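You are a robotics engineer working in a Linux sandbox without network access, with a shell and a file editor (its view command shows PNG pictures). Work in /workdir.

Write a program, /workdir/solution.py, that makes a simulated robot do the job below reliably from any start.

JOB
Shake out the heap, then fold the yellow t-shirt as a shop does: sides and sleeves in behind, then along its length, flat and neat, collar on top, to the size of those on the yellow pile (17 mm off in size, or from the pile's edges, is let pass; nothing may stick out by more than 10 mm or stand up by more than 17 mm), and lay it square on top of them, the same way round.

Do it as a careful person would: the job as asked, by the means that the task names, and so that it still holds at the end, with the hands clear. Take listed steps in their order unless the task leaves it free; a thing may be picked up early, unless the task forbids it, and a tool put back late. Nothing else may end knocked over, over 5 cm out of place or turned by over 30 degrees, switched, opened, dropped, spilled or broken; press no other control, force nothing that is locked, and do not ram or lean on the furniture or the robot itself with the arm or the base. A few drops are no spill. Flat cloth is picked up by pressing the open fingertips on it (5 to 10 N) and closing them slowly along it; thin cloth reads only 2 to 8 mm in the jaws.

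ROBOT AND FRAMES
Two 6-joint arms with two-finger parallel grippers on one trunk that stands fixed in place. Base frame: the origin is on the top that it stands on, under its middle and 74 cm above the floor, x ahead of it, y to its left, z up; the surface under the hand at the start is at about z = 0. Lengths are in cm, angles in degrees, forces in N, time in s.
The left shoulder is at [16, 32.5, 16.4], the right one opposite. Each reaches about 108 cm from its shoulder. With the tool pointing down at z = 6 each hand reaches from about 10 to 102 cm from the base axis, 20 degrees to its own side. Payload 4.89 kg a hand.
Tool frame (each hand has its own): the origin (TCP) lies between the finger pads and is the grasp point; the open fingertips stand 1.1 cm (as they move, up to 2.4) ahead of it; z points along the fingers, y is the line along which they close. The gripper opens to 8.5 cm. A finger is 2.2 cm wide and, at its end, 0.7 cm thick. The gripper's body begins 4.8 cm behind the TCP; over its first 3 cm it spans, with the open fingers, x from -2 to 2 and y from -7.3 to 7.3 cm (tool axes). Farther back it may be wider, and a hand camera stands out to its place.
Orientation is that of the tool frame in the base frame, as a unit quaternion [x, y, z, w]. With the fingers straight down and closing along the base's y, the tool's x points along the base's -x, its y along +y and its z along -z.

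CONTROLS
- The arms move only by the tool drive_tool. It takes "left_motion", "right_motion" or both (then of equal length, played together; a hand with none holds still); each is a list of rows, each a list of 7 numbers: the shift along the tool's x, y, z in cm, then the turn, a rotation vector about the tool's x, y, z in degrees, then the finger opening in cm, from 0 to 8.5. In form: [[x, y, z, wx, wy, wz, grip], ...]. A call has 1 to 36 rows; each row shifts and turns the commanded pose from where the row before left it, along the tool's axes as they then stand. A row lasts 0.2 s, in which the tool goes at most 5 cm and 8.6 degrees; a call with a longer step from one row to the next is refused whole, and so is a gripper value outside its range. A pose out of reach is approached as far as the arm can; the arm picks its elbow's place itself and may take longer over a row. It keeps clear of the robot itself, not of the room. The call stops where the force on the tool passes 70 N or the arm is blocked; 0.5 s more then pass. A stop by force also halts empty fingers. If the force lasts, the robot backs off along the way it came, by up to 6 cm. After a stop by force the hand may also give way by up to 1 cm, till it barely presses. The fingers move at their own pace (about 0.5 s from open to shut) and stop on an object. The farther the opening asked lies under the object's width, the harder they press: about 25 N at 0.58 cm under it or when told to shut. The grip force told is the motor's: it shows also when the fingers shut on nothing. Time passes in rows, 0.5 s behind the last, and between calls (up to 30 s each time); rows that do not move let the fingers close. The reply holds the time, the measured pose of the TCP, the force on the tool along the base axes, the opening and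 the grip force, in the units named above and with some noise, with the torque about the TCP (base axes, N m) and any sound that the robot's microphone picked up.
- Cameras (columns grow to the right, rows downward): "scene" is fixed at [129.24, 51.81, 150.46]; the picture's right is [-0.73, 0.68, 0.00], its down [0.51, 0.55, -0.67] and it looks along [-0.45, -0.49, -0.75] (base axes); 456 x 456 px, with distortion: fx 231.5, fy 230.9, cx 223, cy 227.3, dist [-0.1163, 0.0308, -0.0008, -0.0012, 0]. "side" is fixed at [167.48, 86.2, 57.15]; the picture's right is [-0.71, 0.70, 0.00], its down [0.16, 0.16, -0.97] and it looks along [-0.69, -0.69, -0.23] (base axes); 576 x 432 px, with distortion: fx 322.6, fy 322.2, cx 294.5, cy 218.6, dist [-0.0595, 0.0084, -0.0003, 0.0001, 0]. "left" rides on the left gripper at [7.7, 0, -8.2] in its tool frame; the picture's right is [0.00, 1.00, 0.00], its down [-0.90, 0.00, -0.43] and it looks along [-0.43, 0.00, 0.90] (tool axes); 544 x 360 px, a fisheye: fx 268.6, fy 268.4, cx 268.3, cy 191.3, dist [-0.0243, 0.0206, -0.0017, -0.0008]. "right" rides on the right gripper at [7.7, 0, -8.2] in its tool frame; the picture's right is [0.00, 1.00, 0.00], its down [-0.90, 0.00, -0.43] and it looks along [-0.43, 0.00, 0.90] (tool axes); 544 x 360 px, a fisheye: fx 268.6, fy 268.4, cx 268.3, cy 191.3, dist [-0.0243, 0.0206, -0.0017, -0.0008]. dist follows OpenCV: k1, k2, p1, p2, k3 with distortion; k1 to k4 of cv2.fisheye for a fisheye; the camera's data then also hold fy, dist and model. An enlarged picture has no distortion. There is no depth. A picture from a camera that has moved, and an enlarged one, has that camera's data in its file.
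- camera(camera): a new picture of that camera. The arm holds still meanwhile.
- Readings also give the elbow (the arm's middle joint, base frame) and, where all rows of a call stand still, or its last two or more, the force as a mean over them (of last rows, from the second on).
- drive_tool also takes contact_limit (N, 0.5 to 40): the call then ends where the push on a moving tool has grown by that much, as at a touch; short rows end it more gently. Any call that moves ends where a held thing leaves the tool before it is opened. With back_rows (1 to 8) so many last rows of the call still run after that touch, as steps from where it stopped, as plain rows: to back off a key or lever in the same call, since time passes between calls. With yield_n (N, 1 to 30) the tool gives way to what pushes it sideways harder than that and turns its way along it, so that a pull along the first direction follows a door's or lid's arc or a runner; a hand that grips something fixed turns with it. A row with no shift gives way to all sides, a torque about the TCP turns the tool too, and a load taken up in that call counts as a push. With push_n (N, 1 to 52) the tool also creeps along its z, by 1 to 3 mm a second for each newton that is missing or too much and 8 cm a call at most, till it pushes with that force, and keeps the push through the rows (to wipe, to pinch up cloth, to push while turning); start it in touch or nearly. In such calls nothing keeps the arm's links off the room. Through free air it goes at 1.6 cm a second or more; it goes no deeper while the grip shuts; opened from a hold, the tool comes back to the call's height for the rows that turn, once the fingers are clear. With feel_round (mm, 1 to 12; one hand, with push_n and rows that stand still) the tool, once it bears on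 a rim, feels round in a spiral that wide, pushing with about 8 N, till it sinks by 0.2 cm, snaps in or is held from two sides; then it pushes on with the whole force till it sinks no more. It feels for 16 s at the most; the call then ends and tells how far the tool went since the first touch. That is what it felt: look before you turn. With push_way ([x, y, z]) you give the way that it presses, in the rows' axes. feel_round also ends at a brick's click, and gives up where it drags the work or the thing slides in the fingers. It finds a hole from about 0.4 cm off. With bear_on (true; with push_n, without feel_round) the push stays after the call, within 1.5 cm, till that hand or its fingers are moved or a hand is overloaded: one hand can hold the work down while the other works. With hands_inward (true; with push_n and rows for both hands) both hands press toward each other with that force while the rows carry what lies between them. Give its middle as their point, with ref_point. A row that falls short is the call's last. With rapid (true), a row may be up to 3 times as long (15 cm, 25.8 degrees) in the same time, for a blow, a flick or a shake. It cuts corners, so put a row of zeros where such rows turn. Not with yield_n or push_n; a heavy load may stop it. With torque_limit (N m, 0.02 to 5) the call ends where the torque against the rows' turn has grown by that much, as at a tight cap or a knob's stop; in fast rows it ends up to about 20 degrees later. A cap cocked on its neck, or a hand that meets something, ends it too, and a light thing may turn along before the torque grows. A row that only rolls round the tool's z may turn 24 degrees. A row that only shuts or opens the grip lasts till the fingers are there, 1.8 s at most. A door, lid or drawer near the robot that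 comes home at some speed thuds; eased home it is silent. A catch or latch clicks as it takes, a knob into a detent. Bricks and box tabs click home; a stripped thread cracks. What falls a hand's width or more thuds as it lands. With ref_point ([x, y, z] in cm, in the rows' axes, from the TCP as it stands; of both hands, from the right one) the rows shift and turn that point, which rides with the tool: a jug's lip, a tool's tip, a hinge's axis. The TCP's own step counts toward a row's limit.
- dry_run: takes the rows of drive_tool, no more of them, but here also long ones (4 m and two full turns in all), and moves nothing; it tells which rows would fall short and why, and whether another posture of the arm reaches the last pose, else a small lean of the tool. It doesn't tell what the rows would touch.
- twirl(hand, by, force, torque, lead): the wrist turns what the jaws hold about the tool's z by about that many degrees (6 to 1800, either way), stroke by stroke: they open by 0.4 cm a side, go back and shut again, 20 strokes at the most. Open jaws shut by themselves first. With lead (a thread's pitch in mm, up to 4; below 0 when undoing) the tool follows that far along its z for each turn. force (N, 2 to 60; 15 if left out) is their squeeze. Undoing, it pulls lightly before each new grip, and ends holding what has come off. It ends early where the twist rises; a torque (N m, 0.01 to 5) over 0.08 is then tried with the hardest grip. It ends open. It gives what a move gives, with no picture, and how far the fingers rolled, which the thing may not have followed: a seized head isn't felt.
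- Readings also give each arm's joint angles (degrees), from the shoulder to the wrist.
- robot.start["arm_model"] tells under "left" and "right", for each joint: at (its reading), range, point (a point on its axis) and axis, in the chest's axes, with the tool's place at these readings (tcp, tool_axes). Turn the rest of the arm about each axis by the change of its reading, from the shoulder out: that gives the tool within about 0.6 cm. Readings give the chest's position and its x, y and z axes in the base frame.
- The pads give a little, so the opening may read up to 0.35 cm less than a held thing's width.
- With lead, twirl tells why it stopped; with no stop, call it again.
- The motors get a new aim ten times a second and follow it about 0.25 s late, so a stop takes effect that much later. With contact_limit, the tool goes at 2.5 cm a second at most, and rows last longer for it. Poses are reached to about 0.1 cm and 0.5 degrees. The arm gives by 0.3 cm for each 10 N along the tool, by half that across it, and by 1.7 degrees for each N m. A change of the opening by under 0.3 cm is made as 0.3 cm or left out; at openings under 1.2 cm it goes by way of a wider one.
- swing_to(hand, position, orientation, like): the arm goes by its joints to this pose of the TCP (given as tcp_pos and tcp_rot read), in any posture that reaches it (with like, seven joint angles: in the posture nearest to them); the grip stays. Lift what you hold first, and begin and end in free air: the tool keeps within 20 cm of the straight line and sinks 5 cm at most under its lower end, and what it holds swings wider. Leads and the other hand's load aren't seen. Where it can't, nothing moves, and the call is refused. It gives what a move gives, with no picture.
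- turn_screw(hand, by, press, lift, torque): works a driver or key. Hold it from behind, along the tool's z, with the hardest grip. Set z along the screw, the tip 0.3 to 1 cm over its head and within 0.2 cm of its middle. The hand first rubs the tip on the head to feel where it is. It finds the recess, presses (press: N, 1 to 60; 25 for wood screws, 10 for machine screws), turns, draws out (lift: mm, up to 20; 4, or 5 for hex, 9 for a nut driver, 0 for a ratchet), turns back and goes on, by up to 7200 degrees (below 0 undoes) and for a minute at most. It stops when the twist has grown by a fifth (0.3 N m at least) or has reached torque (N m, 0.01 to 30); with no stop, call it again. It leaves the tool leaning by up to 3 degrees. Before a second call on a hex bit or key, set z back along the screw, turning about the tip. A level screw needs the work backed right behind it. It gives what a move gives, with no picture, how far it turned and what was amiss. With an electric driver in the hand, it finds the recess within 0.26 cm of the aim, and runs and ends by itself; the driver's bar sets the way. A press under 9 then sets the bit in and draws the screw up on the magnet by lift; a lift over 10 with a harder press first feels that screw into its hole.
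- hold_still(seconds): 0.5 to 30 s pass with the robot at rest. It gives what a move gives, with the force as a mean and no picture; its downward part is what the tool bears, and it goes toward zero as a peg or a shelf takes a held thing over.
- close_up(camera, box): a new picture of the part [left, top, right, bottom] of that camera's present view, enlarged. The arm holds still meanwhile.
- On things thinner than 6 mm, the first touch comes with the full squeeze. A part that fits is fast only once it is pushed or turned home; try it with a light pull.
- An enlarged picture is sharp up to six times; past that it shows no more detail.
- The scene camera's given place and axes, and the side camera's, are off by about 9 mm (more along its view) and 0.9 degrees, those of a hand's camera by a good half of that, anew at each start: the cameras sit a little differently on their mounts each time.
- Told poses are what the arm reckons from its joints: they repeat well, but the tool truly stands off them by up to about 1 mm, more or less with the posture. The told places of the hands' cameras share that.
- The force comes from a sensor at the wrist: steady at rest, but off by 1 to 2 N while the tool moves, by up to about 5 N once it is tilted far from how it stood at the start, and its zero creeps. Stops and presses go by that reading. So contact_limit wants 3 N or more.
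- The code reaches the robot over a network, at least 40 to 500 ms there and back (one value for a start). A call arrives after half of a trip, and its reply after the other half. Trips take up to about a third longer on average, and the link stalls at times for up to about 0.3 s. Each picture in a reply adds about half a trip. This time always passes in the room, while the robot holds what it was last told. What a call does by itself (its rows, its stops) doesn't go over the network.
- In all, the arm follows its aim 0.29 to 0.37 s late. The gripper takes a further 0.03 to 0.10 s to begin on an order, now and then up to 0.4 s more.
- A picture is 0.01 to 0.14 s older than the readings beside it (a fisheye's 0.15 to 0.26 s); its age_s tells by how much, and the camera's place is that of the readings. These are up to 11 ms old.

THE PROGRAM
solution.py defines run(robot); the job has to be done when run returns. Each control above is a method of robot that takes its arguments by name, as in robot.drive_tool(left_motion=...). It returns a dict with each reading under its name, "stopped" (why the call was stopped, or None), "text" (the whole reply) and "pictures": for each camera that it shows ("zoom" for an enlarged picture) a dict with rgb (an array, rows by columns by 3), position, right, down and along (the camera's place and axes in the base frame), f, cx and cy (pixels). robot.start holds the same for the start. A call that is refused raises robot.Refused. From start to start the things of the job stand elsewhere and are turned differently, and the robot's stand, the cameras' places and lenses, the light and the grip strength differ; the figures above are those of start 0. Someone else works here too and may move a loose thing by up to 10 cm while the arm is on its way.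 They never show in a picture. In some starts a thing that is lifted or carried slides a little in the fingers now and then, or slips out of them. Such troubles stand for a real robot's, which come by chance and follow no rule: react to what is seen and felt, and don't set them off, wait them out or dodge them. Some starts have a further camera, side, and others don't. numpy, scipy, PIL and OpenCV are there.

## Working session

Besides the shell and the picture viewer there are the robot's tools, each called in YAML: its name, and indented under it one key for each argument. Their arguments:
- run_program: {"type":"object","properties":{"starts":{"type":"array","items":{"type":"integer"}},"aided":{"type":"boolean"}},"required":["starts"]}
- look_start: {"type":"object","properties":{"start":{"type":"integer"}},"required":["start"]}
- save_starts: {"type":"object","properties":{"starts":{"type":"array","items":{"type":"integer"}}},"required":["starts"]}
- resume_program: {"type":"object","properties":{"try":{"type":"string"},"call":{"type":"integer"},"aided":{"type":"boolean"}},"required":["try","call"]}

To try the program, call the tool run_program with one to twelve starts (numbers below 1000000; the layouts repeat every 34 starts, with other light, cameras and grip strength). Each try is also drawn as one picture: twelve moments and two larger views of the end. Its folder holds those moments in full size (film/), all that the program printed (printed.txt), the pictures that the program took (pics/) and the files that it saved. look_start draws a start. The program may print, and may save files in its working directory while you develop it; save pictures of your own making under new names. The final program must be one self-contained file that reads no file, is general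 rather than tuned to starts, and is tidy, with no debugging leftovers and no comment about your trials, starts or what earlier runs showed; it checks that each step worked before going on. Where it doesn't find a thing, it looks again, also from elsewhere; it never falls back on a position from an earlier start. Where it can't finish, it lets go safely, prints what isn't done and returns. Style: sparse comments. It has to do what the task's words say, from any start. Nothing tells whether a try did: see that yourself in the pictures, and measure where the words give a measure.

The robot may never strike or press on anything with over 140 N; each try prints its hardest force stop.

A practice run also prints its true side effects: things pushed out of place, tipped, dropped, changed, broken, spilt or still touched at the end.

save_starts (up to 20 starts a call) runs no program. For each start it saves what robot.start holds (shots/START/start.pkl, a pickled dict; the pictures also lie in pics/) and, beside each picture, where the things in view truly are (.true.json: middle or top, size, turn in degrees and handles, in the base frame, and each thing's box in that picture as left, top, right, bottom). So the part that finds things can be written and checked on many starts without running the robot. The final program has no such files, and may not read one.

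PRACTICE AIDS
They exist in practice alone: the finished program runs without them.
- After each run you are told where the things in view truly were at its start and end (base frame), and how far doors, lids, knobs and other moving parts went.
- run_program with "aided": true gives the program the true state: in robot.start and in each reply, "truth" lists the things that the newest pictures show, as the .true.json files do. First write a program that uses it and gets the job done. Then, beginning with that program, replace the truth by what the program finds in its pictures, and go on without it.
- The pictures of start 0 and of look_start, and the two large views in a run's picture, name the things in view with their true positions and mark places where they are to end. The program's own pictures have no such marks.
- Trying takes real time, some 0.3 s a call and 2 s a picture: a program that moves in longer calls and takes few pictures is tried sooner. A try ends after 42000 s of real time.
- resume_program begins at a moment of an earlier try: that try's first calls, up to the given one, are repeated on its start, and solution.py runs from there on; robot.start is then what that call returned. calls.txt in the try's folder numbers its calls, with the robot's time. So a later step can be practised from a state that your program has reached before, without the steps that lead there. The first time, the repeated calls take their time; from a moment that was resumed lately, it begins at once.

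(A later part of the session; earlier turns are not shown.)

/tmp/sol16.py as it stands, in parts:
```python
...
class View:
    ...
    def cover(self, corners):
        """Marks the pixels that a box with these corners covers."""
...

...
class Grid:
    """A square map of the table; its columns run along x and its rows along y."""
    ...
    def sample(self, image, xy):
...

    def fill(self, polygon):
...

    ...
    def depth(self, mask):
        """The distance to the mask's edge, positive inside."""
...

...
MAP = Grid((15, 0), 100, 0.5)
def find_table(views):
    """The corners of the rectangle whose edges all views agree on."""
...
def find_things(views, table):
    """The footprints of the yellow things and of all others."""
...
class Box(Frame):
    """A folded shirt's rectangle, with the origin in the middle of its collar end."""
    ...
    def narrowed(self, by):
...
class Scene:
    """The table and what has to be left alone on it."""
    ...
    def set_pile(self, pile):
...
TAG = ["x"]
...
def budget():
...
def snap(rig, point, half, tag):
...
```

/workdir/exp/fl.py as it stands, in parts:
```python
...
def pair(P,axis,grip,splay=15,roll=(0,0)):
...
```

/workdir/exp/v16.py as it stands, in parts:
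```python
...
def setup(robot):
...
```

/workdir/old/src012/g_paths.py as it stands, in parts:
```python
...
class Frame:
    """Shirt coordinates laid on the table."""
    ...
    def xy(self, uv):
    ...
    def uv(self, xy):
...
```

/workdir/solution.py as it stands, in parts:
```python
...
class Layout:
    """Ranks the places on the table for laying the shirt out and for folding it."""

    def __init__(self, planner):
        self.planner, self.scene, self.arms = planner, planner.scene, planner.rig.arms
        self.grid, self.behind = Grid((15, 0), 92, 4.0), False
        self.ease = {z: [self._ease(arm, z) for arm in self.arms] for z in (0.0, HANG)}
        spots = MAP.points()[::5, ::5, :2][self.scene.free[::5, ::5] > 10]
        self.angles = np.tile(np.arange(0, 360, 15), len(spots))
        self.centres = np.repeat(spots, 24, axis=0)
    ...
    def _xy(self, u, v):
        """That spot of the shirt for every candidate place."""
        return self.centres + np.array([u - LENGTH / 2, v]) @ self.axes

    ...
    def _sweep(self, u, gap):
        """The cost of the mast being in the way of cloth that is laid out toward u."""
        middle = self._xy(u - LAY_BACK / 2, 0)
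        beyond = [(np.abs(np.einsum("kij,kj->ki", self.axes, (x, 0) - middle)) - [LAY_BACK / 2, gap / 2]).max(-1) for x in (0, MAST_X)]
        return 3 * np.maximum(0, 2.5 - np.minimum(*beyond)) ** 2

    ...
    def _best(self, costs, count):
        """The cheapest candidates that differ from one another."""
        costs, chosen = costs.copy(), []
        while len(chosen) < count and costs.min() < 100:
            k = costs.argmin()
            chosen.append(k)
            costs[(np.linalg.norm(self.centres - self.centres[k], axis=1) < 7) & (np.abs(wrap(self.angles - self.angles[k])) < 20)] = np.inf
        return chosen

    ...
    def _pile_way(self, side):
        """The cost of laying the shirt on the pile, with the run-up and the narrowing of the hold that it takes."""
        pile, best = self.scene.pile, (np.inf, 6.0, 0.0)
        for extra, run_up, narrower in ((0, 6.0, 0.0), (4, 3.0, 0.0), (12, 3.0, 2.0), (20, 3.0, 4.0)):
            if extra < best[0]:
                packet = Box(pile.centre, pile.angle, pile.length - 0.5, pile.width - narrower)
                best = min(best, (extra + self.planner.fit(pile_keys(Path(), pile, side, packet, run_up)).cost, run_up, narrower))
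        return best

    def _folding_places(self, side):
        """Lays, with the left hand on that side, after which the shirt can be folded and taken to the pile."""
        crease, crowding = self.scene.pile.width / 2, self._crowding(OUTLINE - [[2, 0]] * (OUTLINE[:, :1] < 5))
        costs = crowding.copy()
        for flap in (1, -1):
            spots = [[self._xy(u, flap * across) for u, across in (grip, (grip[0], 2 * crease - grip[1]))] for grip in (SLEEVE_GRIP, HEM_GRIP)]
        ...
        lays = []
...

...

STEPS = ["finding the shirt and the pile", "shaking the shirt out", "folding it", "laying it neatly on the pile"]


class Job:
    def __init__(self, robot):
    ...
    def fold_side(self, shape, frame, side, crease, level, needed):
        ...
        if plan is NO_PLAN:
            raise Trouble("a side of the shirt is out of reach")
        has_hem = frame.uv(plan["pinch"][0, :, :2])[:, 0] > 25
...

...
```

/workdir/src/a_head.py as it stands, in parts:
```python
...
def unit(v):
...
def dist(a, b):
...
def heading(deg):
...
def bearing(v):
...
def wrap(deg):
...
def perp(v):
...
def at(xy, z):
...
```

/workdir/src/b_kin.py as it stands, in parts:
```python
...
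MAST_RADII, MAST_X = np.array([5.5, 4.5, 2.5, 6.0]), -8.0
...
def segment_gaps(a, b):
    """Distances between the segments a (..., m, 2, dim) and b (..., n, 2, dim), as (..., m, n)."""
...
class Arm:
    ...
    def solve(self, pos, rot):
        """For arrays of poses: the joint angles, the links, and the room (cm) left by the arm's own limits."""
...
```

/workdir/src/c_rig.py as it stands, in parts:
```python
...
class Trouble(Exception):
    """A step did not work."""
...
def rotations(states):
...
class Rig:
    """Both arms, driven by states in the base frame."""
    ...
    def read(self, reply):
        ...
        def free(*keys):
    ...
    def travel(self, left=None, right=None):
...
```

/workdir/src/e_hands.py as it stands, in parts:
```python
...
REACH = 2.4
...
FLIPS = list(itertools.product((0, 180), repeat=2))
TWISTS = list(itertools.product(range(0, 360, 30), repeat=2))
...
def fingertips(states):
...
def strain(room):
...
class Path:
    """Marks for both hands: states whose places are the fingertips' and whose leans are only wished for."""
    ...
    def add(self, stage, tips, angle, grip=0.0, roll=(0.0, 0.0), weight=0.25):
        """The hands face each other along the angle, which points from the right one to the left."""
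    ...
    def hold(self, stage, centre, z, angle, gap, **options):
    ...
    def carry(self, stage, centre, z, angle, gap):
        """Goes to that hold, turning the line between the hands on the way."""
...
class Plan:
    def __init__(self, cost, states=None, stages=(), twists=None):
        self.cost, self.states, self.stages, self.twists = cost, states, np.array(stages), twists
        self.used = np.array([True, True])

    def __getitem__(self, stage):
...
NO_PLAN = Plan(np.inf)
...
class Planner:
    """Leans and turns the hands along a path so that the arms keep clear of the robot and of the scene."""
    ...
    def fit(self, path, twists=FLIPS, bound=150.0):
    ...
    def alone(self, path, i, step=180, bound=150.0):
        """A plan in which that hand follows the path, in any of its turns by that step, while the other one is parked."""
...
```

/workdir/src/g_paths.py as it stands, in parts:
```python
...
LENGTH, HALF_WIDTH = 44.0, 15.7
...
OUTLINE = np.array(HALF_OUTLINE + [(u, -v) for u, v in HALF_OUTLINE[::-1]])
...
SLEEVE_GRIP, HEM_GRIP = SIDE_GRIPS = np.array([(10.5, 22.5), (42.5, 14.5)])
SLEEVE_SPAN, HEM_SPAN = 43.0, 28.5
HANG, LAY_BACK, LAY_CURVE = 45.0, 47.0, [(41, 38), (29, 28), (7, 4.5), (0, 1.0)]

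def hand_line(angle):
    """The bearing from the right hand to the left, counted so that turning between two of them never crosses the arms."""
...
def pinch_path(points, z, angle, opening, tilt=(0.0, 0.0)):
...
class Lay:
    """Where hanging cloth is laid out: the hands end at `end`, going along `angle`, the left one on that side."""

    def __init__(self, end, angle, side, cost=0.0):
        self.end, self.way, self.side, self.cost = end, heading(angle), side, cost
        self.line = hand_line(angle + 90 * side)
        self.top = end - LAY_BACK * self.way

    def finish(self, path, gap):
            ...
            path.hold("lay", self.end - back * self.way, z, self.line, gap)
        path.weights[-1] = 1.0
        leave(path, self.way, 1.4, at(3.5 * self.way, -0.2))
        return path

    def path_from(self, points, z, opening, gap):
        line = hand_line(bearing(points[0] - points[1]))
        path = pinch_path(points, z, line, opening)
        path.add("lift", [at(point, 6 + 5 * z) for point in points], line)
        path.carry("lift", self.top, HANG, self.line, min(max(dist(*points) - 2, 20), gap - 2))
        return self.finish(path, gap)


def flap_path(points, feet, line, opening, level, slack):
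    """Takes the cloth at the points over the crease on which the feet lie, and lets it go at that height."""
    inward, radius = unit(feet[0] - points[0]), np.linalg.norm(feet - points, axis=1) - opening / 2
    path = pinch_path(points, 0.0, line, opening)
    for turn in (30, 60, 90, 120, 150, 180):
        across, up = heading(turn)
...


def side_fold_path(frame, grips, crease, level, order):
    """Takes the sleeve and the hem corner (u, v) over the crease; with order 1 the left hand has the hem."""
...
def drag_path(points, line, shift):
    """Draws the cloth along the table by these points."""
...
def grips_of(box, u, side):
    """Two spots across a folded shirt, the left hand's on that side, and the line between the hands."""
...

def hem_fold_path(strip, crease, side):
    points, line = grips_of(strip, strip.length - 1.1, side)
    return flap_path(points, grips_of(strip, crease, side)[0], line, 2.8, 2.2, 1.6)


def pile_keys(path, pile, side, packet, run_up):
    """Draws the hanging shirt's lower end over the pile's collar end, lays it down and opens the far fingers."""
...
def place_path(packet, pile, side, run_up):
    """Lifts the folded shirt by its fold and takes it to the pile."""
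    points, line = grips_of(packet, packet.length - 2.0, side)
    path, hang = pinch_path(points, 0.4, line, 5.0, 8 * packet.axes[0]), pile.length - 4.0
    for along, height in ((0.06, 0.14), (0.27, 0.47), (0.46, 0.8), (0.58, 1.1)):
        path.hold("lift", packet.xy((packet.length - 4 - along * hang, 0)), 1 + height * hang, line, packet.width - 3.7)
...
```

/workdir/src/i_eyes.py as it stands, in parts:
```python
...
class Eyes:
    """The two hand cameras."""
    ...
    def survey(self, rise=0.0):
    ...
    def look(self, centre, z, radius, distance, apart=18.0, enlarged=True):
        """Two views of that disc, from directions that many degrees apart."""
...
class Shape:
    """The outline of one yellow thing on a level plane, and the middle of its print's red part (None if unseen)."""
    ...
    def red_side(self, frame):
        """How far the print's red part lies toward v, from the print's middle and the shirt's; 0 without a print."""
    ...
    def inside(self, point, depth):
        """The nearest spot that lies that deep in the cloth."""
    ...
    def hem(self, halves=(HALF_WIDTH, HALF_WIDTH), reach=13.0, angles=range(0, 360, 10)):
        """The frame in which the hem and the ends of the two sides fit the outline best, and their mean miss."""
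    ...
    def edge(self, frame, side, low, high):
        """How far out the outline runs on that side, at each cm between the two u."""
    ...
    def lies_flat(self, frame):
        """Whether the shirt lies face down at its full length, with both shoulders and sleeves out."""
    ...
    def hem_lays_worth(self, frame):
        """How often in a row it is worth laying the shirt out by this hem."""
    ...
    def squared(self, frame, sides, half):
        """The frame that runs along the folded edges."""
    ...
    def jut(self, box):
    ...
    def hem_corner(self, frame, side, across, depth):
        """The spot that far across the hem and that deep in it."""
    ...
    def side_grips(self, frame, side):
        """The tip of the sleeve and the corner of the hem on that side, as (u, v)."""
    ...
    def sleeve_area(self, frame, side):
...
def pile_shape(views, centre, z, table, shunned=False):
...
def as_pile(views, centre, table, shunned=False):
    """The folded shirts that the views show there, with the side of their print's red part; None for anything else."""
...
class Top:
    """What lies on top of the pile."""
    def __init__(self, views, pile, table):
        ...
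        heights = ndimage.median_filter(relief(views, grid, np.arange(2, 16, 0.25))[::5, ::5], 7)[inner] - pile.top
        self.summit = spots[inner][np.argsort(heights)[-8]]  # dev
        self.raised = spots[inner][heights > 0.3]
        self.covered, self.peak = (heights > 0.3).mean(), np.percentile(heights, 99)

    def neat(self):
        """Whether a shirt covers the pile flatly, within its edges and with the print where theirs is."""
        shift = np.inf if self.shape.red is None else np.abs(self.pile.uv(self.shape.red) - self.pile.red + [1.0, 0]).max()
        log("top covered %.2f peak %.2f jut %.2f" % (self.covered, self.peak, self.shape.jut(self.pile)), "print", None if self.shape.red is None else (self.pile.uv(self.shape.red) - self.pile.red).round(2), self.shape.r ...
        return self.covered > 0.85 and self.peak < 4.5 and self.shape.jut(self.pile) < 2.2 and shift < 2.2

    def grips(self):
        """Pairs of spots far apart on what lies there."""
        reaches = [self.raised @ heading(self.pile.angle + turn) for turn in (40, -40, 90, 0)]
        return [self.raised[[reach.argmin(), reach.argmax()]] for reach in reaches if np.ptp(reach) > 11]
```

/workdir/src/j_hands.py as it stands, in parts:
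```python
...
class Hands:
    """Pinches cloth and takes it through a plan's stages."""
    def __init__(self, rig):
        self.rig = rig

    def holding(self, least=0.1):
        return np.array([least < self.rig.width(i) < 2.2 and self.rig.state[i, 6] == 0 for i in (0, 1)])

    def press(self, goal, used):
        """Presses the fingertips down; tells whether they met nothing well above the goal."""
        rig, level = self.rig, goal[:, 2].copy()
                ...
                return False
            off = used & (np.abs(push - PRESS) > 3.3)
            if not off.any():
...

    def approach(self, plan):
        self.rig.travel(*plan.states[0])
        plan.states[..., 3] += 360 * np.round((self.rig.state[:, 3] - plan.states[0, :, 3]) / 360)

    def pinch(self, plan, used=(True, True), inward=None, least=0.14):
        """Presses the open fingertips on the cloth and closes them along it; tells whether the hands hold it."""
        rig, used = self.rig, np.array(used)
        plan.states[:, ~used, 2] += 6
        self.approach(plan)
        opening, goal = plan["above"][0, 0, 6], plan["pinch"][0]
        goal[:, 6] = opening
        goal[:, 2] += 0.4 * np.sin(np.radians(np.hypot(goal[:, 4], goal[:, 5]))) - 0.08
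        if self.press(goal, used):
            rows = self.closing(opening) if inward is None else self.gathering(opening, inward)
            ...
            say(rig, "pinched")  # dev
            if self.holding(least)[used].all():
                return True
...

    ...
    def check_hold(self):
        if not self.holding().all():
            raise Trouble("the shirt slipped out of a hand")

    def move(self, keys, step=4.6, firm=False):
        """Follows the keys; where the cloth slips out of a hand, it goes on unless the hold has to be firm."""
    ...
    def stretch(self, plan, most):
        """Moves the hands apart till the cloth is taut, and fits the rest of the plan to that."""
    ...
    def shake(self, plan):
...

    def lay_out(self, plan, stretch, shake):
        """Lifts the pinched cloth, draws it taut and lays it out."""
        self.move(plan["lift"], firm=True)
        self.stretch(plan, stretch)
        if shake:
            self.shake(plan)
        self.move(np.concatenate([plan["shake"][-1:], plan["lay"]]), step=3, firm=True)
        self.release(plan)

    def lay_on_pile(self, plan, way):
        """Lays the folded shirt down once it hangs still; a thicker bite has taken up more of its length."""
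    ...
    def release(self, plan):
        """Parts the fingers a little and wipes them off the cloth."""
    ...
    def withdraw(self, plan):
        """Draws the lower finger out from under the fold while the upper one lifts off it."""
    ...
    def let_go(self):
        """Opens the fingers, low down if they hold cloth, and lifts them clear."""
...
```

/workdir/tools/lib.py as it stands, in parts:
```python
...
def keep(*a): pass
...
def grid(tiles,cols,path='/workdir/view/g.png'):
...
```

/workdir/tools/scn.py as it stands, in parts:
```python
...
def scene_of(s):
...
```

View /workdir/view/g.png

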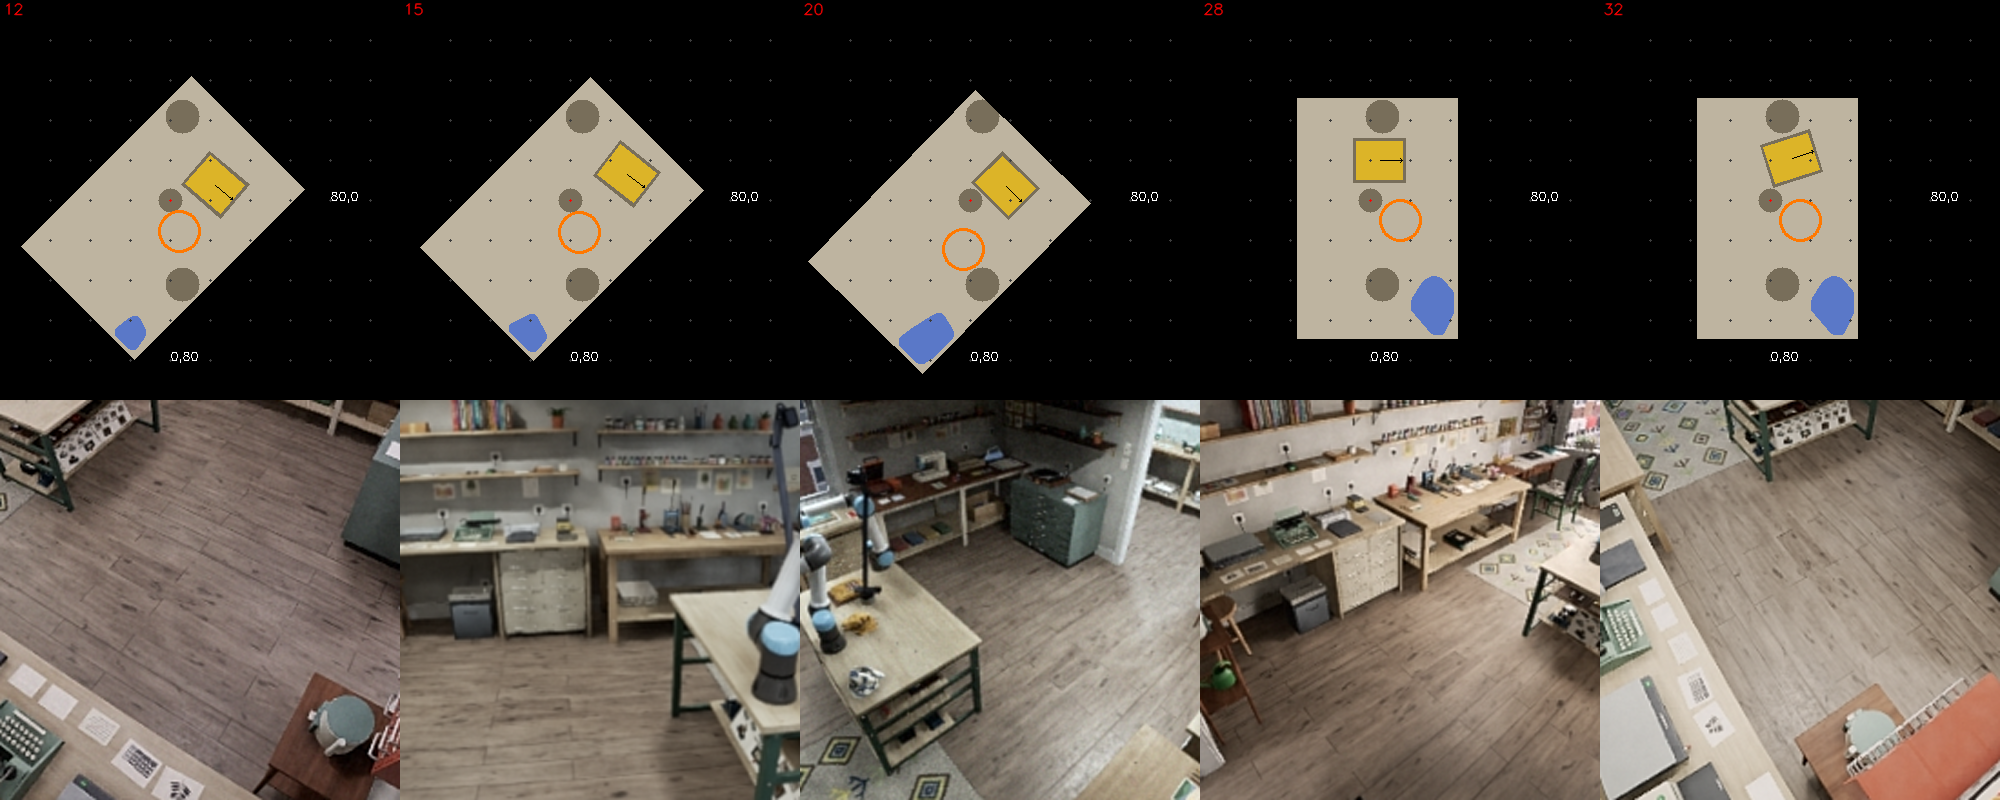

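```bash
cd /workdir; cp -r src old/src017a; python - <<'EOF'
import re
def sub(f, a, b, n=1):
    s=open(f).read(); assert s.count(a)>=1, (f,a); assert n==0 or s.count(a)==n, (f,a,s.count(a)); open(f,'w').write(s.replace(a,b))
# ---- paths
f='src/g_paths.py'
sub(f,'''        line = hand_line(bearing(points[0] - points[1]))
        path = pinch_path(points, z, line, opening)
        path.add("lift", [at(point, 6 + 5 * z) for point in points], line)
        path.carry("lift", self.top, HANG, self.line, min(max(dist(*points) - 2, 20), gap - 2))
''','''        line = hand_line(bearing(points[0] - points[1])) if gap else self.line
        path = pinch_path(points, z, line, opening)
        path.add("lift", [at(point, 6 + 3 * z) for point in points], line)
        path.carry("lift", self.top, HANG, self.line, np.clip(gap - 2, 0, max(dist(*points) - 2, 20)))
''')
sub(f,'''def flap_path(points, feet, line, opening, level, slack):
    """Takes the cloth at the points over the crease on which the feet lie, and lets it go at that height."""
    inward, radius = unit(feet[0] - points[0]), np.linalg.norm(feet - points, axis=1) - opening / 2
    path = pinch_path(points, 0.0, line, opening)
''','''def flap_path(points, feet, line, opening, level, slack, draw=0.0):
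    """Takes the cloth at the points over the crease on which the feet lie, after drawing all of it that far out."""
    inward, radius = unit(feet[0] - points[0]), np.linalg.norm(feet - points, axis=1) - opening / 2
    path, feet = pinch_path(points, 0.0, line, opening), feet - draw * inward
    for share in (0.3, 1.0) if draw else ():
        path.add("fold", [at(point - share * draw * inward, 1.2) for point in points], line)
''')
sub(f,'''def hem_fold_path(strip, crease, side):
    points, line = grips_of(strip, strip.length - 1.1, side)
    return flap_path(points, grips_of(strip, crease, side)[0], line, 2.8, 2.2, 1.6)
''','''def hem_fold_path(strip, crease, side, draw):
    points, line = grips_of(strip, strip.length - 1.1, side)
    return flap_path(points, grips_of(strip, crease, side)[0], line, 2.8, 2.2, 1.6, draw)


def fold_pinch_path(packet, points, line):
    return pinch_path(points, 0.4, line, 5.0, 8 * packet.axes[0])


def leave_fold(path, way):
    tips, line = path.marks[-1][:, :3], path.marks[-1][1, 3]
    path.weights[-1] = 1.0
    for stage, rise in (("open", 0.9), ("rise", 6.2)):
        path.add(stage, tips + at(2.8 * way, rise), line, 6.4, 20 * way)
    return path
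''')
sub(f,'''    path.weights[-1] = 1.0
    for stage, height in (("open", 2.7), ("rise", 8.0)):
        path.hold(stage, pile.xy((end + 2.8, 0)), pile.top + height, line, gap, grip=6.4, roll=20 * way)
    return path
''','''    return leave_fold(path, way)
''')
sub(f,'''    path, hang = pinch_path(points, 0.4, line, 5.0, 8 * packet.axes[0]), pile.length - 4.0
''','''    path, hang = fold_pinch_path(packet, points, line), pile.length - 4.0
''')
open(f,'a').write('''

def towed(packet, far, turn):
    """Where the folded shirt trails when the middle of its fold is drawn that far, along a way turned that much."""
    angle = packet.angle + turn * (1 - math.exp(-far / 17))
    fold = packet.xy((packet.length, 0)) + far * heading(packet.angle + turn)
    return Box(fold - packet.length / 2 * heading(angle), angle, packet.length, packet.width)


def tow_path(packet, far, turn):
    path = fold_pinch_path(packet, packet.xy([(packet.length - 2.0, 0)] * 2), packet.angle + 90)
    for share in (0.1, 0.3, 0.6, 1.0):
        box = towed(packet, share * far, turn)
        path.hold("drag", box.xy((box.length - 3.4, 0)), 1.8, box.angle + 90, 0, roll=20 * box.axes[0])
    return leave_fold(path, box.axes[0])
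''')
f='src/e_hands.py'
sub(f,'''        self.used = np.array([True, True])
''','''        self.used, self.outcome = np.array([True, True]), None
''')
EOF
cat > src/h_places.py <<'EOF'


# ---------------------------------------------------------------- choosing where to work

def edge_spots(outline):
    return np.concatenate([np.linspace(a, b, 5)[1:] for a, b in zip(outline, np.roll(outline, -1, axis=0))])


def mirrored(half):
    return np.concatenate([half, np.array(half[::-1]) * [1, -1]])


def by_cost(things):
    return sorted(things, key=lambda thing: thing.cost)


class Layout:
    """Ranks the places on the table for laying the shirt out and for folding it."""

    def __init__(self, planner):
        self.planner, self.scene, self.arms = planner, planner.scene, planner.rig.arms
        self.grid = Grid((15, 0), 92, 4.0)
        self.ease = {z: [self._ease(arm, z) for arm in self.arms] for z in (0.0, HANG)}
        spots = MAP.points()[::5, ::5, :2][self.scene.free[::5, ::5] > 10]
        self.angles = np.tile(np.arange(0, 360, 15), len(spots))
        self.centres = np.repeat(spots, 24, axis=0)
        ways = np.stack([np.cos(np.radians(self.angles)), np.sin(np.radians(self.angles))], -1)
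        self.axes = np.stack([ways, ways[:, ::-1] * [-1, 1]], 1)
        self.pile_ways = {side: self._pile_way(side) for side in (1, -1)}
        self.pile_sides = {side: way[0] for side, way in self.pile_ways.items()}
        self.folding = self._folding_zone()
        self.opening = by_cost(self._opening_places(1) + self._opening_places(-1))
        self.lines = by_cost(self._line_places(0) + self._line_places(1))
        brief = lambda lays: [(l.end.round().tolist(), round(bearing(l.way)), l.side, round(l.cost, 1)) for l in lays]  # dev
        log("layout", self.behind, self.bound, self.pile_ways, "\n  folding", {k: brief(v) for k, v in self.folding.items()}, "\n  opening", brief(self.opening), "\n  lines", brief(self.lines))  # dev

    def _ease(self, arm, z):
        tips = self.grid.points(z)[:, :, None]
        leans = np.array([size * heading(way) for size in (25, 50) for way in range(0, 360, 45)] + [(0, 0)])
        states = np.zeros((*tips.shape[:2], len(leans), 7))
        states[..., 3] = np.degrees(np.arctan2(tips[..., 1] - arm.base[1], tips[..., 0] - arm.base[0]))
        states[..., 4:6] = leans
        rots = rotations(states)
        room = arm.solve(tips - REACH * rots[..., 2], rots)[2]
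        return np.minimum((strain(room) + (leans ** 2).sum(1) / 700).min(-1), 100)

    def _ring(self, left, right):
        return np.stack([self.arms[0].base[:2] + 0 * left, left, right, self.arms[1].base[:2] + 0 * right], -2)

    def effort(self, left, right, z=0.0):
        """A quick guess at the cost of having the hands at these places."""
        ring = self._ring(left, right)
        apart = segment_gaps(ring[..., None, :2, :], ring[..., None, 2:, :])[..., 0, 0]
        return sum(self.grid.sample(ease, tip) for ease, tip in zip(self.ease[z], (left, right))) + 0.08 * np.maximum(0, 15 - apart) ** 2

    def is_behind(self, left, right):
        """Whether the arms and the cloth between these places pass behind the mast."""
        ring = self._ring(left, right)
        return wrap(np.diff(np.degrees(np.arctan2(ring[..., 1], ring[..., 0] - MAST_X)))).sum(-1) > 0

    def _xy(self, u, v):
        """That spot of the shirt for every candidate place."""
        return self.centres + np.array([u - LENGTH / 2, v]) @ self.axes

    def _holding(self, left, right, z=0.0):
        """The effort of a hold from which the cloth can be carried within the chosen zone."""
        spots = self._xy(*left), self._xy(*right)
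        return self.effort(*spots, z) + 300 * (self.is_behind(*spots) != self.behind)

    def _pair(self, u, v):
        return self.effort(self._xy(u, v), self._xy(u, -v))

    def _crowding(self, outline):
        ring = np.array([self._xy(*uv) for uv in edge_spots(outline)])
        margin, apart = (np.min([MAP.sample(room, spots) for spots in ring], axis=0) for room in (self.scene.free, self.scene.apart))
        return 0.25 * (np.maximum(0, 5 - margin) ** 2 + np.maximum(0, 6 - apart) ** 2) + 10 * np.maximum(0, -margin) + 1e3 * (margin < -5)

    def _sweep(self, u, gap):
        """The cost of the mast being in the way of cloth that is laid out toward u."""
        beyond = np.abs(np.einsum("kij,kj->ki", self.axes, self._xy(u - LAY_BACK / 2, 0))) - [LAY_BACK / 2, gap / 2]
        return 3 * np.maximum(0, 2.5 - beyond.max(-1)) ** 2

    def _laying(self, u, side, gap):
        return sum(self._holding((along, side * gap / 2), (along, -side * gap / 2), z) for along, z in ((u - LAY_BACK, HANG), (u, 0.0)))

    def _best(self, costs, count):
        """The cheapest candidates that differ from one another."""
        costs, chosen = costs.copy(), []
        while len(chosen) < count and costs.min() < self.bound:
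            k = costs.argmin()
            chosen.append(k)
            costs[(np.linalg.norm(self.centres - self.centres[k], axis=1) < 7) & (np.abs(wrap(self.angles - self.angles[k])) < 20)] = np.inf
        return chosen

    def _pile_way(self, side):
        """The cost of laying the shirt on the pile, with the run-up and the narrowing of the hold that it takes."""
        pile, best = self.scene.pile, (np.inf, 6.0, 0.0)
        for extra, run_up, narrower in ((0, 6.0, 0.0), (4, 3.0, 0.0), (12, 3.0, 2.0), (20, 3.0, 4.0)):
            if extra < best[0]:
                packet = Box(pile.centre, pile.angle, pile.length - 0.5, pile.width - narrower)
                best = min(best, (extra + self.planner.fit(pile_keys(Path(), pile, side, packet, run_up)).cost, run_up, narrower))
        return best

    def _folding_zone(self):
        """Folding places before the mast; on a cramped table, the cheaper ones of a longer search before and behind it."""
        found = []
        for self.behind, self.bound, self.tries in ((False, 120.0, 8), (False, 300.0, 30), (True, 300.0, 30)):
            places = {side: self._folding_places(side) for side in (1, -1)}
            found += [(lay.cost, self.behind, places) for lay in places[1] + places[-1]]
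            if found and self.bound < 300:
                break
        if not found:
            raise Trouble("there is no room to fold the shirt")
        _, self.behind, places = min(found, key=lambda entry: entry[0])
        return places

    def _folding_places(self, side):
        """Lays, with the left hand on that side, after which the shirt can be folded and taken to the pile."""
        pile, crowding = self.scene.pile, self._crowding(OUTLINE - [[2, 0]] * (OUTLINE[:, :1] < 5))
        costs = crowding + self._laying(HEM_GRIP[0], side, HEM_SPAN) + self._sweep(HEM_GRIP[0], HEM_SPAN)
        for flap in (1, -1):
            spots = [[self._xy(u, flap * across) for u, across in (grip, (grip[0], pile.width - grip[1]))] for grip in SIDE_GRIPS]
            costs += np.minimum(*(sum(self.effort(*pair) for pair in zip(*spots[::order])) for order in (1, -1)))
        costs += np.min([self._pair(LENGTH - 1, 7.7 * s) + self._pair(3 + draw, 7.7 * s) + 5 * draw for s in (1, -1) for draw in DRAWS], axis=0)
        if not self.behind:
            costs += np.minimum(*(self._pair(pile.length - 2, 7.7 * s) + cost - min(self.pile_sides.values()) for s, cost in self.pile_sides.items()))
        lays = []
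        for k in self._best(costs, self.tries):
            frame = Frame(self._xy(0, 0)[k], self.angles[k])
            lay = Lay(frame.xy((HEM_GRIP[0] - 1.3, 0)), frame.angle, side, crowding[k])
            bound = min([self.bound] + [other.cost + 10 for other in lays])
            lay.cost += self.planner.fit(lay.finish(Path(), HEM_SPAN), bound=bound).cost
            if lay.cost < bound:
                again = pinch_path(frame.xy(HEM_GRIP * [[1, side], [1, -side]]), 0.0, lay.line, 2.7)
                lay.cost += min(25.0, self.planner.fit(again, bound=25.0).cost)
                lay.cost += self.folding_cost(frame, bound - lay.cost)
            if lay.cost < bound:
                lays.append(lay)
        return by_cost(lays)

    def _opening_places(self, side):
        """Lays by the tips, after which the hem can be taken to a folding place whichever face is up."""
        costs = self._crowding(mirrored([(LENGTH - 32, 17), (LENGTH - 8, 17), (LENGTH, SLEEVE_SPAN / 2 + 2)]))
        least = min(lay.cost for lay in self.folding[1] + self.folding[-1])
        onward = {s: min([lay.cost - least for lay in lays], default=100.0) for s, lays in self.folding.items()}
        grips = {s: self._holding((LENGTH - 28, -s * 14), (LENGTH - 28, s * 14)) for s in (1, -1)}
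        costs += sum(np.minimum(*(1.5 * grips[s] + onward[s * face] for s in (1, -1))) for face in (1, -1)) / 2
        lays = []
        for k in self._best(costs + self._laying(LENGTH, side, SLEEVE_SPAN) + self._sweep(LENGTH, SLEEVE_SPAN), self.tries):
            lay = Lay(self._xy(LENGTH, 0)[k], self.angles[k], side, costs[k])
            lay.cost += self.planner.fit(lay.finish(Path(), SLEEVE_SPAN), bound=self.bound).cost
            lays += [lay] if lay.cost < np.inf else []
        return lays

    def _line_places(self, i):
        """Lays by that hand alone, after which both hands can take the two ends."""
        costs = self._crowding(mirrored([(LENGTH - 46, 8), (LENGTH, 8)]))
        costs += np.minimum(*(self._holding(*[(LENGTH - 40, 0), (LENGTH, 0)][::order]) for order in (1, -1)))
        reach = sum(self.grid.sample(self.ease[z][i], self._xy(u, 0)) for u, z in ((LENGTH - LAY_BACK, HANG), (LENGTH, 0.0)))
        lays = []
        for k in self._best(costs + reach + self._sweep(LENGTH, 14), 8):
            lay = Lay(self._xy(LENGTH, 0)[k], self.angles[k], 1, costs[k], i)
            lay.cost += self.planner.alone(lay.finish(Path(), 0), i).cost
            lays += [lay] if lay.cost < np.inf else []
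        return lays

    def folding_cost(self, frame, bound):
        pile, least, cost = self.scene.pile, min(self.pile_sides.values()), 0.0
        for flap in (1, -1):
            cost += self.side_fold(frame, SIDE_GRIPS * [1, flap], flap * pile.width / 2, 1.5, bound - cost).cost
        fold = self.hem_fold(Box(frame.xy((LENGTH / 2, 0)), frame.angle, LENGTH, pile.width), bound - cost)
        cost += fold.cost - least
        return cost + (self.towing if self.behind else self.placing)(fold.outcome, bound - cost).cost if cost < bound else np.inf

    def _cheapest(self, paths, bound):
        best = NO_PLAN
        for path in sorted(paths, key=lambda path: self.effort(*path.marks[1][:, :2])):
            if bound > 0:
                best = by_cost([best, self.planner.fit(path, bound=min(bound, best.cost))])[0]
        return best

    def _has_room(self, outline, overhang, overlap):
        ring = edge_spots(outline)
        return MAP.sample(self.scene.free, ring).min() > -overhang and MAP.sample(self.scene.apart, ring).min() > -overlap

    def tug(self, frame, grips, across, bound=250.0):
        """Draws the flat shirt that far across by a sleeve and a hem corner."""
        lines = {order: hand_line(frame.angle + 90 - 90 * order) for order in (1, -1)}
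        return self._cheapest([drag_path(frame.xy(grips[::-order]), line, across * frame.axes[1]) for order, line in lines.items()], bound)

    def tug_ways(self, frame):
        """How far across the shirt can be drawn, there and back; nothing if there is no room for that."""
        costs = {(): 200.0}
        for across in (7, -7, 4.5, -4.5):
            aside, grips = Frame(frame.xy((0, across)), frame.angle), SIDE_GRIPS * [1, np.sign(across)]
            if self._has_room(aside.xy(OUTLINE), 7, 1):
                there, back = self.tug(frame, grips, across, 100.0), self.tug(aside, grips * [1, -1], -across, 100.0)
                costs[across, -across] = there.cost + back.cost - 10 * abs(across)
        log("tugs", costs)  # dev
        return min(costs, key=costs.get)

    def side_fold(self, frame, grips, crease, level, bound=250.0):
        return self._cheapest([side_fold_path(frame, grips, crease, level, order) for order in (1, -1)], bound)

    def hem_fold(self, strip, bound=250.0):
        """Folds the hem up to the collar, drawing the strip along first if the hands have no room there."""
        best, crease = NO_PLAN, max(self.scene.pile.length + 0.4, strip.length / 2)
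        for draw in DRAWS:
            plan = self._cheapest([hem_fold_path(strip, crease, side, draw) for side in (1, -1)], min(bound, best.cost) - 5 * draw)
            if plan is not NO_PLAN:
                best, plan.cost = plan, plan.cost + 5 * draw
                best.outcome = Box(strip.xy((draw + crease / 2, 0)), strip.angle, crease - 1, strip.width)
        return best

    def placing(self, packet, bound=250.0):
        sides = [side for side, cost in self.pile_sides.items() if cost < bound] or [1, -1]
        ways = [(side, *self.pile_ways[side][1:]) for side in sides]
        return self._cheapest([place_path(packet.narrowed(by), self.scene.pile, side, run_up) for side, run_up, by in ways], bound)

    def towing(self, packet, bound=250.0):
        """One hand draws the folded shirt to where both can take it to the pile."""
        ways, best = [], NO_PLAN
        for far, turn in itertools.product(range(6, 67, 5), range(-48, 49, 6)):
            goal = towed(packet, far, turn)
            grips = {side: grips_of(goal, goal.length - 2, side)[0] for side in (1, -1)}
            guess = min(self.effort(*grips[s]) + 300 * self.is_behind(*grips[s]) + cost for s, cost in self.pile_sides.items())
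            if guess < bound and all(self._has_room(towed(packet, gone, turn).corners(), 0, -1.5) for gone in np.linspace(0, far, 7)[1:]):
                ways.append((guess + (far + abs(turn)) / 10, far, turn, goal))
        for _, far, turn, goal in sorted(ways, key=lambda way: way[0])[:5]:
            onward = self.placing(goal, min(bound, best.cost)).cost
            for i in (0, 1) if onward < np.inf else ():
                plan = self.planner.alone(tow_path(packet, far, turn), i, bound=min(bound, best.cost) - onward)
                if plan is not NO_PLAN:
                    best, plan.cost, plan.outcome = plan, plan.cost + onward, goal
        return best

    def spreading(self, options, opening, gap, twists):
        """The cheapest of the options (the two hands' grips, lays), as a plan whose outcome is its lay."""
        best, tries = NO_PLAN, []
        for points, lays in options:
            line = hand_line(bearing(points[0] - points[1]))
            if lays and self.is_behind(*points) == self.behind:
                pinches = self.planner.plans(pinch_path(points, 0.0, line, opening), twists, 100.0)[:3]
                tries += [(pinches[0].cost + lay.cost + abs(lay.line - line) / 90, points, lay, pinches) for lay in lays if pinches]
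        for least, points, lay, pinches in sorted(tries, key=lambda entry: entry[0])[:8]:
            if least < best.cost:
                pairs = [pinch.twists for pinch in pinches] if len(twists) > 4 else twists
                plan = self.planner.fit(lay.path_from(points, 0.0, opening, gap), pairs, min(self.bound + 30, best.cost - lay.cost))
                if plan.cost + lay.cost < best.cost:
                    best, plan.cost, plan.outcome = plan, plan.cost + lay.cost, lay
        return best

    def trailing(self, points, z):
        """One hand pinches the first of these spots that it can, and lays the cloth out in a line."""
        for point, lay in itertools.product(points, self.lines[:6]):
            plan = self.planner.alone(lay.path_from(np.array([point, point]), z, 3.0, 0), lay.hand, 30)
            if plan is not NO_PLAN:
                plan.outcome = lay
                return plan
        raise Trouble("the shirt is out of reach")

    def setting_down(self, i, place):
        """That hand lays what it holds at that place out in a line."""
        lays = [lay for lay in self.lines if lay.hand == i]
        for lay in sorted(lays, key=lambda lay: lay.cost + dist(lay.top, place) / 3):
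            plan = self.planner.alone(lay.finish(Path(), 0), i)
            if plan is not NO_PLAN:
                plan.outcome = lay
                return plan
        return NO_PLAN
EOF
python - <<'EOF'
def sub(f, a, b, n=1):
    s=open(f).read(); assert s.count(a)>=1, (f,a); assert n==0 or s.count(a)==n, (f,a,s.count(a)); open(f,'w').write(s.replace(a,b))
f='src/g_paths.py'
sub(f,'''SLEEVE_SPAN, HEM_SPAN = 43.0, 28.5
''','''SLEEVE_SPAN, HEM_SPAN, DRAWS = 43.0, 28.5, (0, 6, 11)
''')
sub(f,'''    def __init__(self, end, angle, side, cost=0.0):
        self.end, self.way, self.side, self.cost = end, heading(angle), side, cost
''','''    def __init__(self, end, angle, side, cost, hand=None):
        self.end, self.way, self.cost, self.hand = end, heading(angle), cost, hand
        self.side = side  # dev
''')
f='src/j_hands.py'
sub(f,'''        self.rig = rig

    def holding''','''        self.rig, self.used = rig, np.array([True, True])

    def holding''')
sub(f,'''    def press(self, goal, used):
''','''    def press(self, goal):
''')
sub(f,'''off = used & (''','''off = self.used & (''')
sub(f,'''        self.rig.travel(*plan.states[0])
''','''        self.used = plan.used
        self.rig.travel(*plan.states[0])
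''')
sub(f,'''    def pinch(self, plan, used=(True, True), inward=None, least=0.14):''','''    def pinch(self, plan, inward=None, least=0.14):''')
sub(f,'''        rig, used = self.rig, np.array(used)
        plan.states[:, ~used, 2] += 6
        self.approach(plan)
        opening, goal = plan["above"][0, 0, 6], plan["pinch"][0]
''','''        self.approach(plan)
        rig, opening, goal = self.rig, plan["above"][..., 6].min(), plan["pinch"][0]
''')
sub(f,'''self.press(goal, used)''','''self.press(goal)''')
sub(f,'''self.holding(least)[used].all()''','''self.holding(least)[self.used].all()''')
sub(f,'''        if not self.holding().all():''','''        if not self.holding()[self.used].all():''')
sub(f,'''    def lay_out(self, plan, stretch, shake):
        """Lifts the pinched cloth, draws it taut and lays it out."""
        self.move(plan["lift"], firm=True)
        self.stretch(plan, stretch)
        if shake:
            self.shake(plan)
        self.move(''','''    def lay_out(self, plan, by_hem=False):
        """Lifts the pinched cloth and lays it out; two hands draw it taut first, and shake it unless they hold its hem."""
        self.move(plan["lift"], firm=True)
        if self.used.all():
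            self.stretch(plan, 3.8 if by_hem else 9.0)
            if not by_hem:
                self.shake(plan)
        self.lay_down(plan)

    def lay_down(self, plan):
        self.move(''')
EOF
cat > src/k_job.py <<'EOF'


# ---------------------------------------------------------------- the job

STEPS = ["finding the shirt and the pile", "shaking the shirt out", "folding it", "laying it neatly on the pile"]


class Job:
    def __init__(self, robot):
        self.rig = Rig(robot)
        self.eyes, self.hands = Eyes(self.rig), Hands(self.rig)
        self.done, self.layout = 0, None

    def find(self):
        """Surveys the table, and tells the pile from the heap."""
        for rise in (0, 5, -4):
            TAG[0] = "survey"  # dev
            try:
                views = self.eyes.survey(rise)
                table = MAP.fill(find_table(views))
                self.eyes.table = MAP.depth(table)
                yellow, others = find_things(views, table)
                yellow.sort(key=lambda mask: -mask.sum())
                centres = [MAP.points()[mask][:, :2].mean(0) for mask in yellow]
                log("yellow", [(c.round(1).tolist(), m.sum() / 4) for c, m in zip(centres, yellow)], "others", [(MAP.points()[m][:, :2].mean(0).round().tolist(), m.sum() / 4) for m in others])  # dev
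                for k, centre in enumerate(centres if len(centres) > 1 else []):
                    pile = as_pile(self.look_at_pile(centre, 5.0), centre, self.eyes.table)
                    if pile:
                        self.scene = Scene(self.rig, table, others, pile)
                        self.place, self.radius = centres[k == 0], 22.0
                        return
            except Trouble as trouble:
                print("Looking again:", trouble)
        raise Trouble("the heap and the yellow pile were not both found")

    def look_at_pile(self, centre, z):
        TAG[0] = "pile" if z == 5 else "final"  # dev
        return self.eyes.look(centre, z, 19.0, 38.0, 28.0)

    def follow_pile(self, shunned=False):
        """Measures the pile anew, which may have been moved."""
        old = self.scene.pile
        centre = old.centre
        for _ in range(3):
            views = self.look_at_pile(centre, 5.0)
            pile = as_pile(views, centre, self.eyes.table, shunned)
            if pile and abs(wrap(pile.angle - old.angle)) < 60 and max(abs(pile.length - old.length), abs(pile.width - old.width)) < 1.2:
                self.scene.set_pile(pile)
                if dist(pile.centre, old.centre) > 2:
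                    self.layout = Layout(self.layout.planner)
                return
            centre = pile_shape(views, centre, old.top - 1.4, self.eyes.table, shunned).centre
        if dist(centre, old.centre) > 1.5:
            raise Trouble("the pile is no longer as it was")

    def see_shirt(self):
        """The shirt's outline, looked for farther around where it isn't wholly in view."""
        TAG[0] = "shirt"  # dev
        pile, shape = self.scene.pile, None
        for wider in (0, 8, 20):
            radius = self.radius + wider
            views = self.eyes.look(self.place, 0.5, radius, min(60.0, 15 + 1.25 * radius), enlarged=wider < 20)
            for view in views:
                view.cover(np.array([at(corner, z) for corner in pile.corners(1.2) for z in (0.0, pile.top)]))
            try:
                shape = Shape(views, self.place, 0.5, self.eyes.table, np.any([~self.scene.table, *self.scene.others], axis=0))
            except Trouble:
                continue
            self.place = shape.centre
            log("shape", shape.centre.round(1), "area", round(shape.area), "cut", round(shape.cut, 3), "red", shape.reds)  # dev
            if shape.cut < 0.02 or wider:
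                return shape
        if shape is None:
            raise Trouble("the shirt is not to be seen")
        return shape

    def expect(self, lay, behind):
        self.place, self.radius = lay.end - behind * lay.way, 31.0

    def spread(self):
        """Hangs the shirt by its tips, then by its hem, till it lies flat and face down; gives its outline and frame."""
        shunned, hem_lays, smooth = [], 0, False
        for _ in range(9):
            budget()  # dev
            shape, plan, ready = self.see_shirt(), NO_PLAN, False
            frame, miss = shape.hem(reach=10)
            log("hem", frame.origin.round(1), round(frame.angle, 1), "miss", round(miss, 2), "red side", shape.red_side(frame))  # dev
            if miss < 0.85:
                frame = shape.hem(reach=20, angles=[frame.angle])[0] if miss < 0.6 else frame
                face = -1 if shape.red_side(frame) * self.scene.pile.red_side > 0 else 1
                ready = miss < 0.6 and shape.lies_flat(frame) and self.layout.folding_cost(frame, 400) < 400
                if not (ready and smooth) and hem_lays < shape.hem_lays_worth(frame):
                    plan = self.by_the_hem(shape, frame, face)
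            by_hem = plan is not NO_PLAN
            if ready and not by_hem:
                return shape, frame
            if not by_hem:
                plan = self.by_the_tips(shape, shunned)
            hem_lays, smooth, by_tips = hem_lays + 1 if by_hem else 0, False, plan.used.all() and not by_hem
            log("plan", "hem" if by_hem else "tips" if by_tips else "line", round(plan.cost, 1), plan.twists, "lay", plan.outcome.end.round(), round(bearing(plan.outcome.way)), plan.outcome.side, "pinch", plan["pinch"].round(1).tolist())  # dev
            if self.hands.pinch(plan):
                self.expect(plan.outcome, 13 if by_tips else 20)
                self.hands.lay_out(plan, by_hem)
                smooth = by_hem and face > 0
                shunned = fingertips(plan["lay"][-1])[:, :2] if by_tips else []
            else:
                shunned = fingertips(plan["pinch"][0])[:, :2] if by_tips and not len(shunned) else []
        raise Trouble("the shirt does not come to lie flat")

    def by_the_hem(self, shape, frame, face):
        corners = [shape.hem_corner(frame, side, HALF_WIDTH - 1.5, 1.1) for side in (1, -1)]
        return self.layout.spreading([(corners[::side], self.layout.folding[side * face]) for side in (1, -1)], 2.7, HEM_SPAN, FLIPS)

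    def by_the_tips(self, shape, shunned):
        """Plans to hang the shirt by two tips that lie far apart and are not the shunned pair, or else by one tip."""
        def merit(pair):
            tips = np.array([tip for tip, _ in pair])
            aside = np.abs((tips - shunned[0]) @ perp(unit(shunned[1] - shunned[0]))).max() if len(shunned) else 0.0
            return dist(*tips) + 4 * (pair[0][1] + pair[1][1]) + 0.6 * aside

        corners = shape.corners()
        for (a, _), (b, _) in sorted(itertools.combinations(corners, 2), key=merit, reverse=True)[:12]:
            if not all(any(dist(tip, spot) < 6 for spot in shunned) for tip in (a, b)):
                tips = [shape.inside(tip, 1.3) for tip in (a, b)]
                plan = self.layout.spreading([(tips[::order], self.layout.opening) for order in (1, -1)], 3.0, SLEEVE_SPAN, TWISTS)
                if plan is not NO_PLAN:
                    return plan
        return self.layout.trailing([shape.inside(tip, 1.3) for tip, _ in corners], 0.0)

    def draw_sleeves_out(self, shape, frame):
        """Draws the shirt to one side and back: the sleeve that trails unrolls its cuff."""
        miss = 0.0
        log("sleeves", [round(shape.sleeve_area(frame, side)) for side in (1, -1)])  # dev
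        for across in self.layout.tug_ways(frame):
            plan = self.layout.tug(frame, shape.side_grips(frame, np.sign(across)), across)
            if plan is NO_PLAN:
                break
            if not (self.hands.pinch(plan) or self.hands.pinch(plan)):
                raise Trouble("a side of the shirt cannot be pinched up")
            self.hands.move(plan["drag"], step=2.5)
            self.hands.release(plan)
            frame = Frame(frame.xy((0, across + 1.2 * np.sign(across))), frame.angle)
            self.place, self.radius = frame.xy((LENGTH / 2, 0)), 29.0
            shape = self.see_shirt()
            fitted, miss = shape.hem(reach=20, angles=[frame.angle])
            log("sleeves", [round(shape.sleeve_area(fitted, side)) for side in (1, -1)], fitted.origin.round(1), round(fitted.angle, 1), round(miss, 2), "expected", frame.origin.round(1))  # dev
            frame = fitted if miss < 0.7 else frame
        if miss >= 0.7:
            raise Trouble("the shirt no longer lies flat")
        return shape, frame

    def fold_sides(self, shape, frame):
        """Folds one side in, then the other; gives the strip's rectangle."""
        half, halves = self.scene.pile.width / 2, [HALF_WIDTH, HALF_WIDTH]
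        for k, side in enumerate((1, -1)):
            for attempt in range(4):
                u, v = frame.uv(shape.rim).T
                out = side * v - half
                needed = [out[u < 22].max(initial=0) > 2.2, out[u > 30].max(initial=0) > 2.2]
                log("side", side, "frame", frame.origin.round(1), round(frame.angle, 1), "edge", shape.edge(frame, side, 2, 40)[::2].round(1), needed)  # dev
                if not any(needed):
                    break
                if attempt == 3:
                    raise Trouble("a side of the shirt stays out")
                self.place, self.radius = frame.xy((LENGTH / 2, 0)), 28.0
                self.fold_side(shape, frame, side, half - 0.15, 1.5 + 0.6 * k, needed)
                shape = self.see_shirt()
                fits = [shape.hem([*halves[:k], reach, *halves[k + 1:]], angles=[frame.angle]) for reach in (half, HALF_WIDTH)]
                frame, miss = min(fits, key=lambda fit: fit[1])
                log("refit", [round(fit[1], 2) for fit in fits])  # dev
                if miss > 1.0:
                    raise Trouble("the shirt has lost its shape")
            halves[k] = half
            frame = shape.squared(frame, [1, -1][:k + 1], half)
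        strip = shape.box(frame.angle)
        log("strip", strip.origin.round(1), np.round([strip.angle, strip.length, strip.width, shape.jut(strip)], 1), (shape.edge(frame, 1, 4, 42) + shape.edge(frame, -1, 4, 42))[::2].round(1))  # dev
        if abs(strip.width + EDGE_LOSS - 2 * half) > 1.4 or abs(strip.length - LENGTH) > 3:
            raise Trouble("the sides are not folded to size")
        return strip

    def fold_side(self, shape, frame, side, crease, level, needed):
        """Folds in the sleeve, the hem's corner or both, as needed; a hand that isn't needed goes along higher up."""
        grips = np.where(np.array(needed)[:, None], shape.side_grips(frame, side), SIDE_GRIPS * [1, side])
        plan = self.layout.side_fold(frame, grips, side * crease, level)
        if plan is NO_PLAN:
            raise Trouble("a side of the shirt is out of reach")
        plan.used = np.where(frame.uv(plan["pinch"][0, :, :2])[:, 0] > 25, needed[1], needed[0])
        plan.states[:, ~plan.used, 2] += 6
        log("fold", grips.round(1).tolist(), round(plan.cost, 1), plan["pinch"].round(1).tolist(), plan["fold"][-1].round(1).tolist())  # dev
        if self.hands.pinch(plan):
            self.hands.move(plan["fold"], step=3.5)
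            self.hands.release(plan)

    def see_folded(self, box, leeway=7.0):
        """The folded shirt's rectangle, which keeps its direction unless it seems turned by more than the leeway."""
        self.place, self.radius = box.centre, box.length / 2 + 9
        shape = self.see_shirt()
        turned = shape.box(box.angle)
        box = turned if turned.length > 27 or abs(turned.angle - box.angle) > leeway else shape.box(box.angle, exact=True)
        log("box", box.origin.round(1), np.round([box.angle, box.length, box.width, shape.jut(box), turned.angle], 1))  # dev
        return box

    @staticmethod
    def within_reach(plan_for, box):
        """A plan for the folded shirt, with the hands farther in from its sides if need be."""
        plans = (plan_for(box.narrowed(by)) for by in (0.0, 1.0, -0.8, 2.5, 4.0))
        return next((plan for plan in plans if plan is not NO_PLAN), NO_PLAN)

    def fold_hem(self, box):
        """Folds the strip's hem up to its collar; gives the folded shirt's rectangle."""
        pile = self.scene.pile
        for _ in range(3):
            plan = self.within_reach(self.layout.hem_fold, box)
            if plan is NO_PLAN:
                raise Trouble("the hem is out of reach")
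            log("hem fold", round(plan.cost, 1), plan["pinch"].round(1).tolist(), plan["fold"][-1].round(1).tolist())  # dev
            if self.hands.pinch(plan):
                self.hands.move(plan["fold"], step=4)
                self.hands.release(plan)
                box = plan.outcome
                snap(self.rig, at(box.centre, 2), 17, "hemfold")  # dev
            box = self.see_folded(box)
            if box.length < LENGTH - 3:
                break
        if max(abs(box.length + EDGE_LOSS - pile.length), abs(box.width + EDGE_LOSS - pile.width)) > 1.5:
            raise Trouble("the shirt is not folded to size")
        return box

    def tow(self, box):
        plan = self.layout.towing(box)
        if plan is NO_PLAN:
            raise Trouble("the folded shirt is out of reach")
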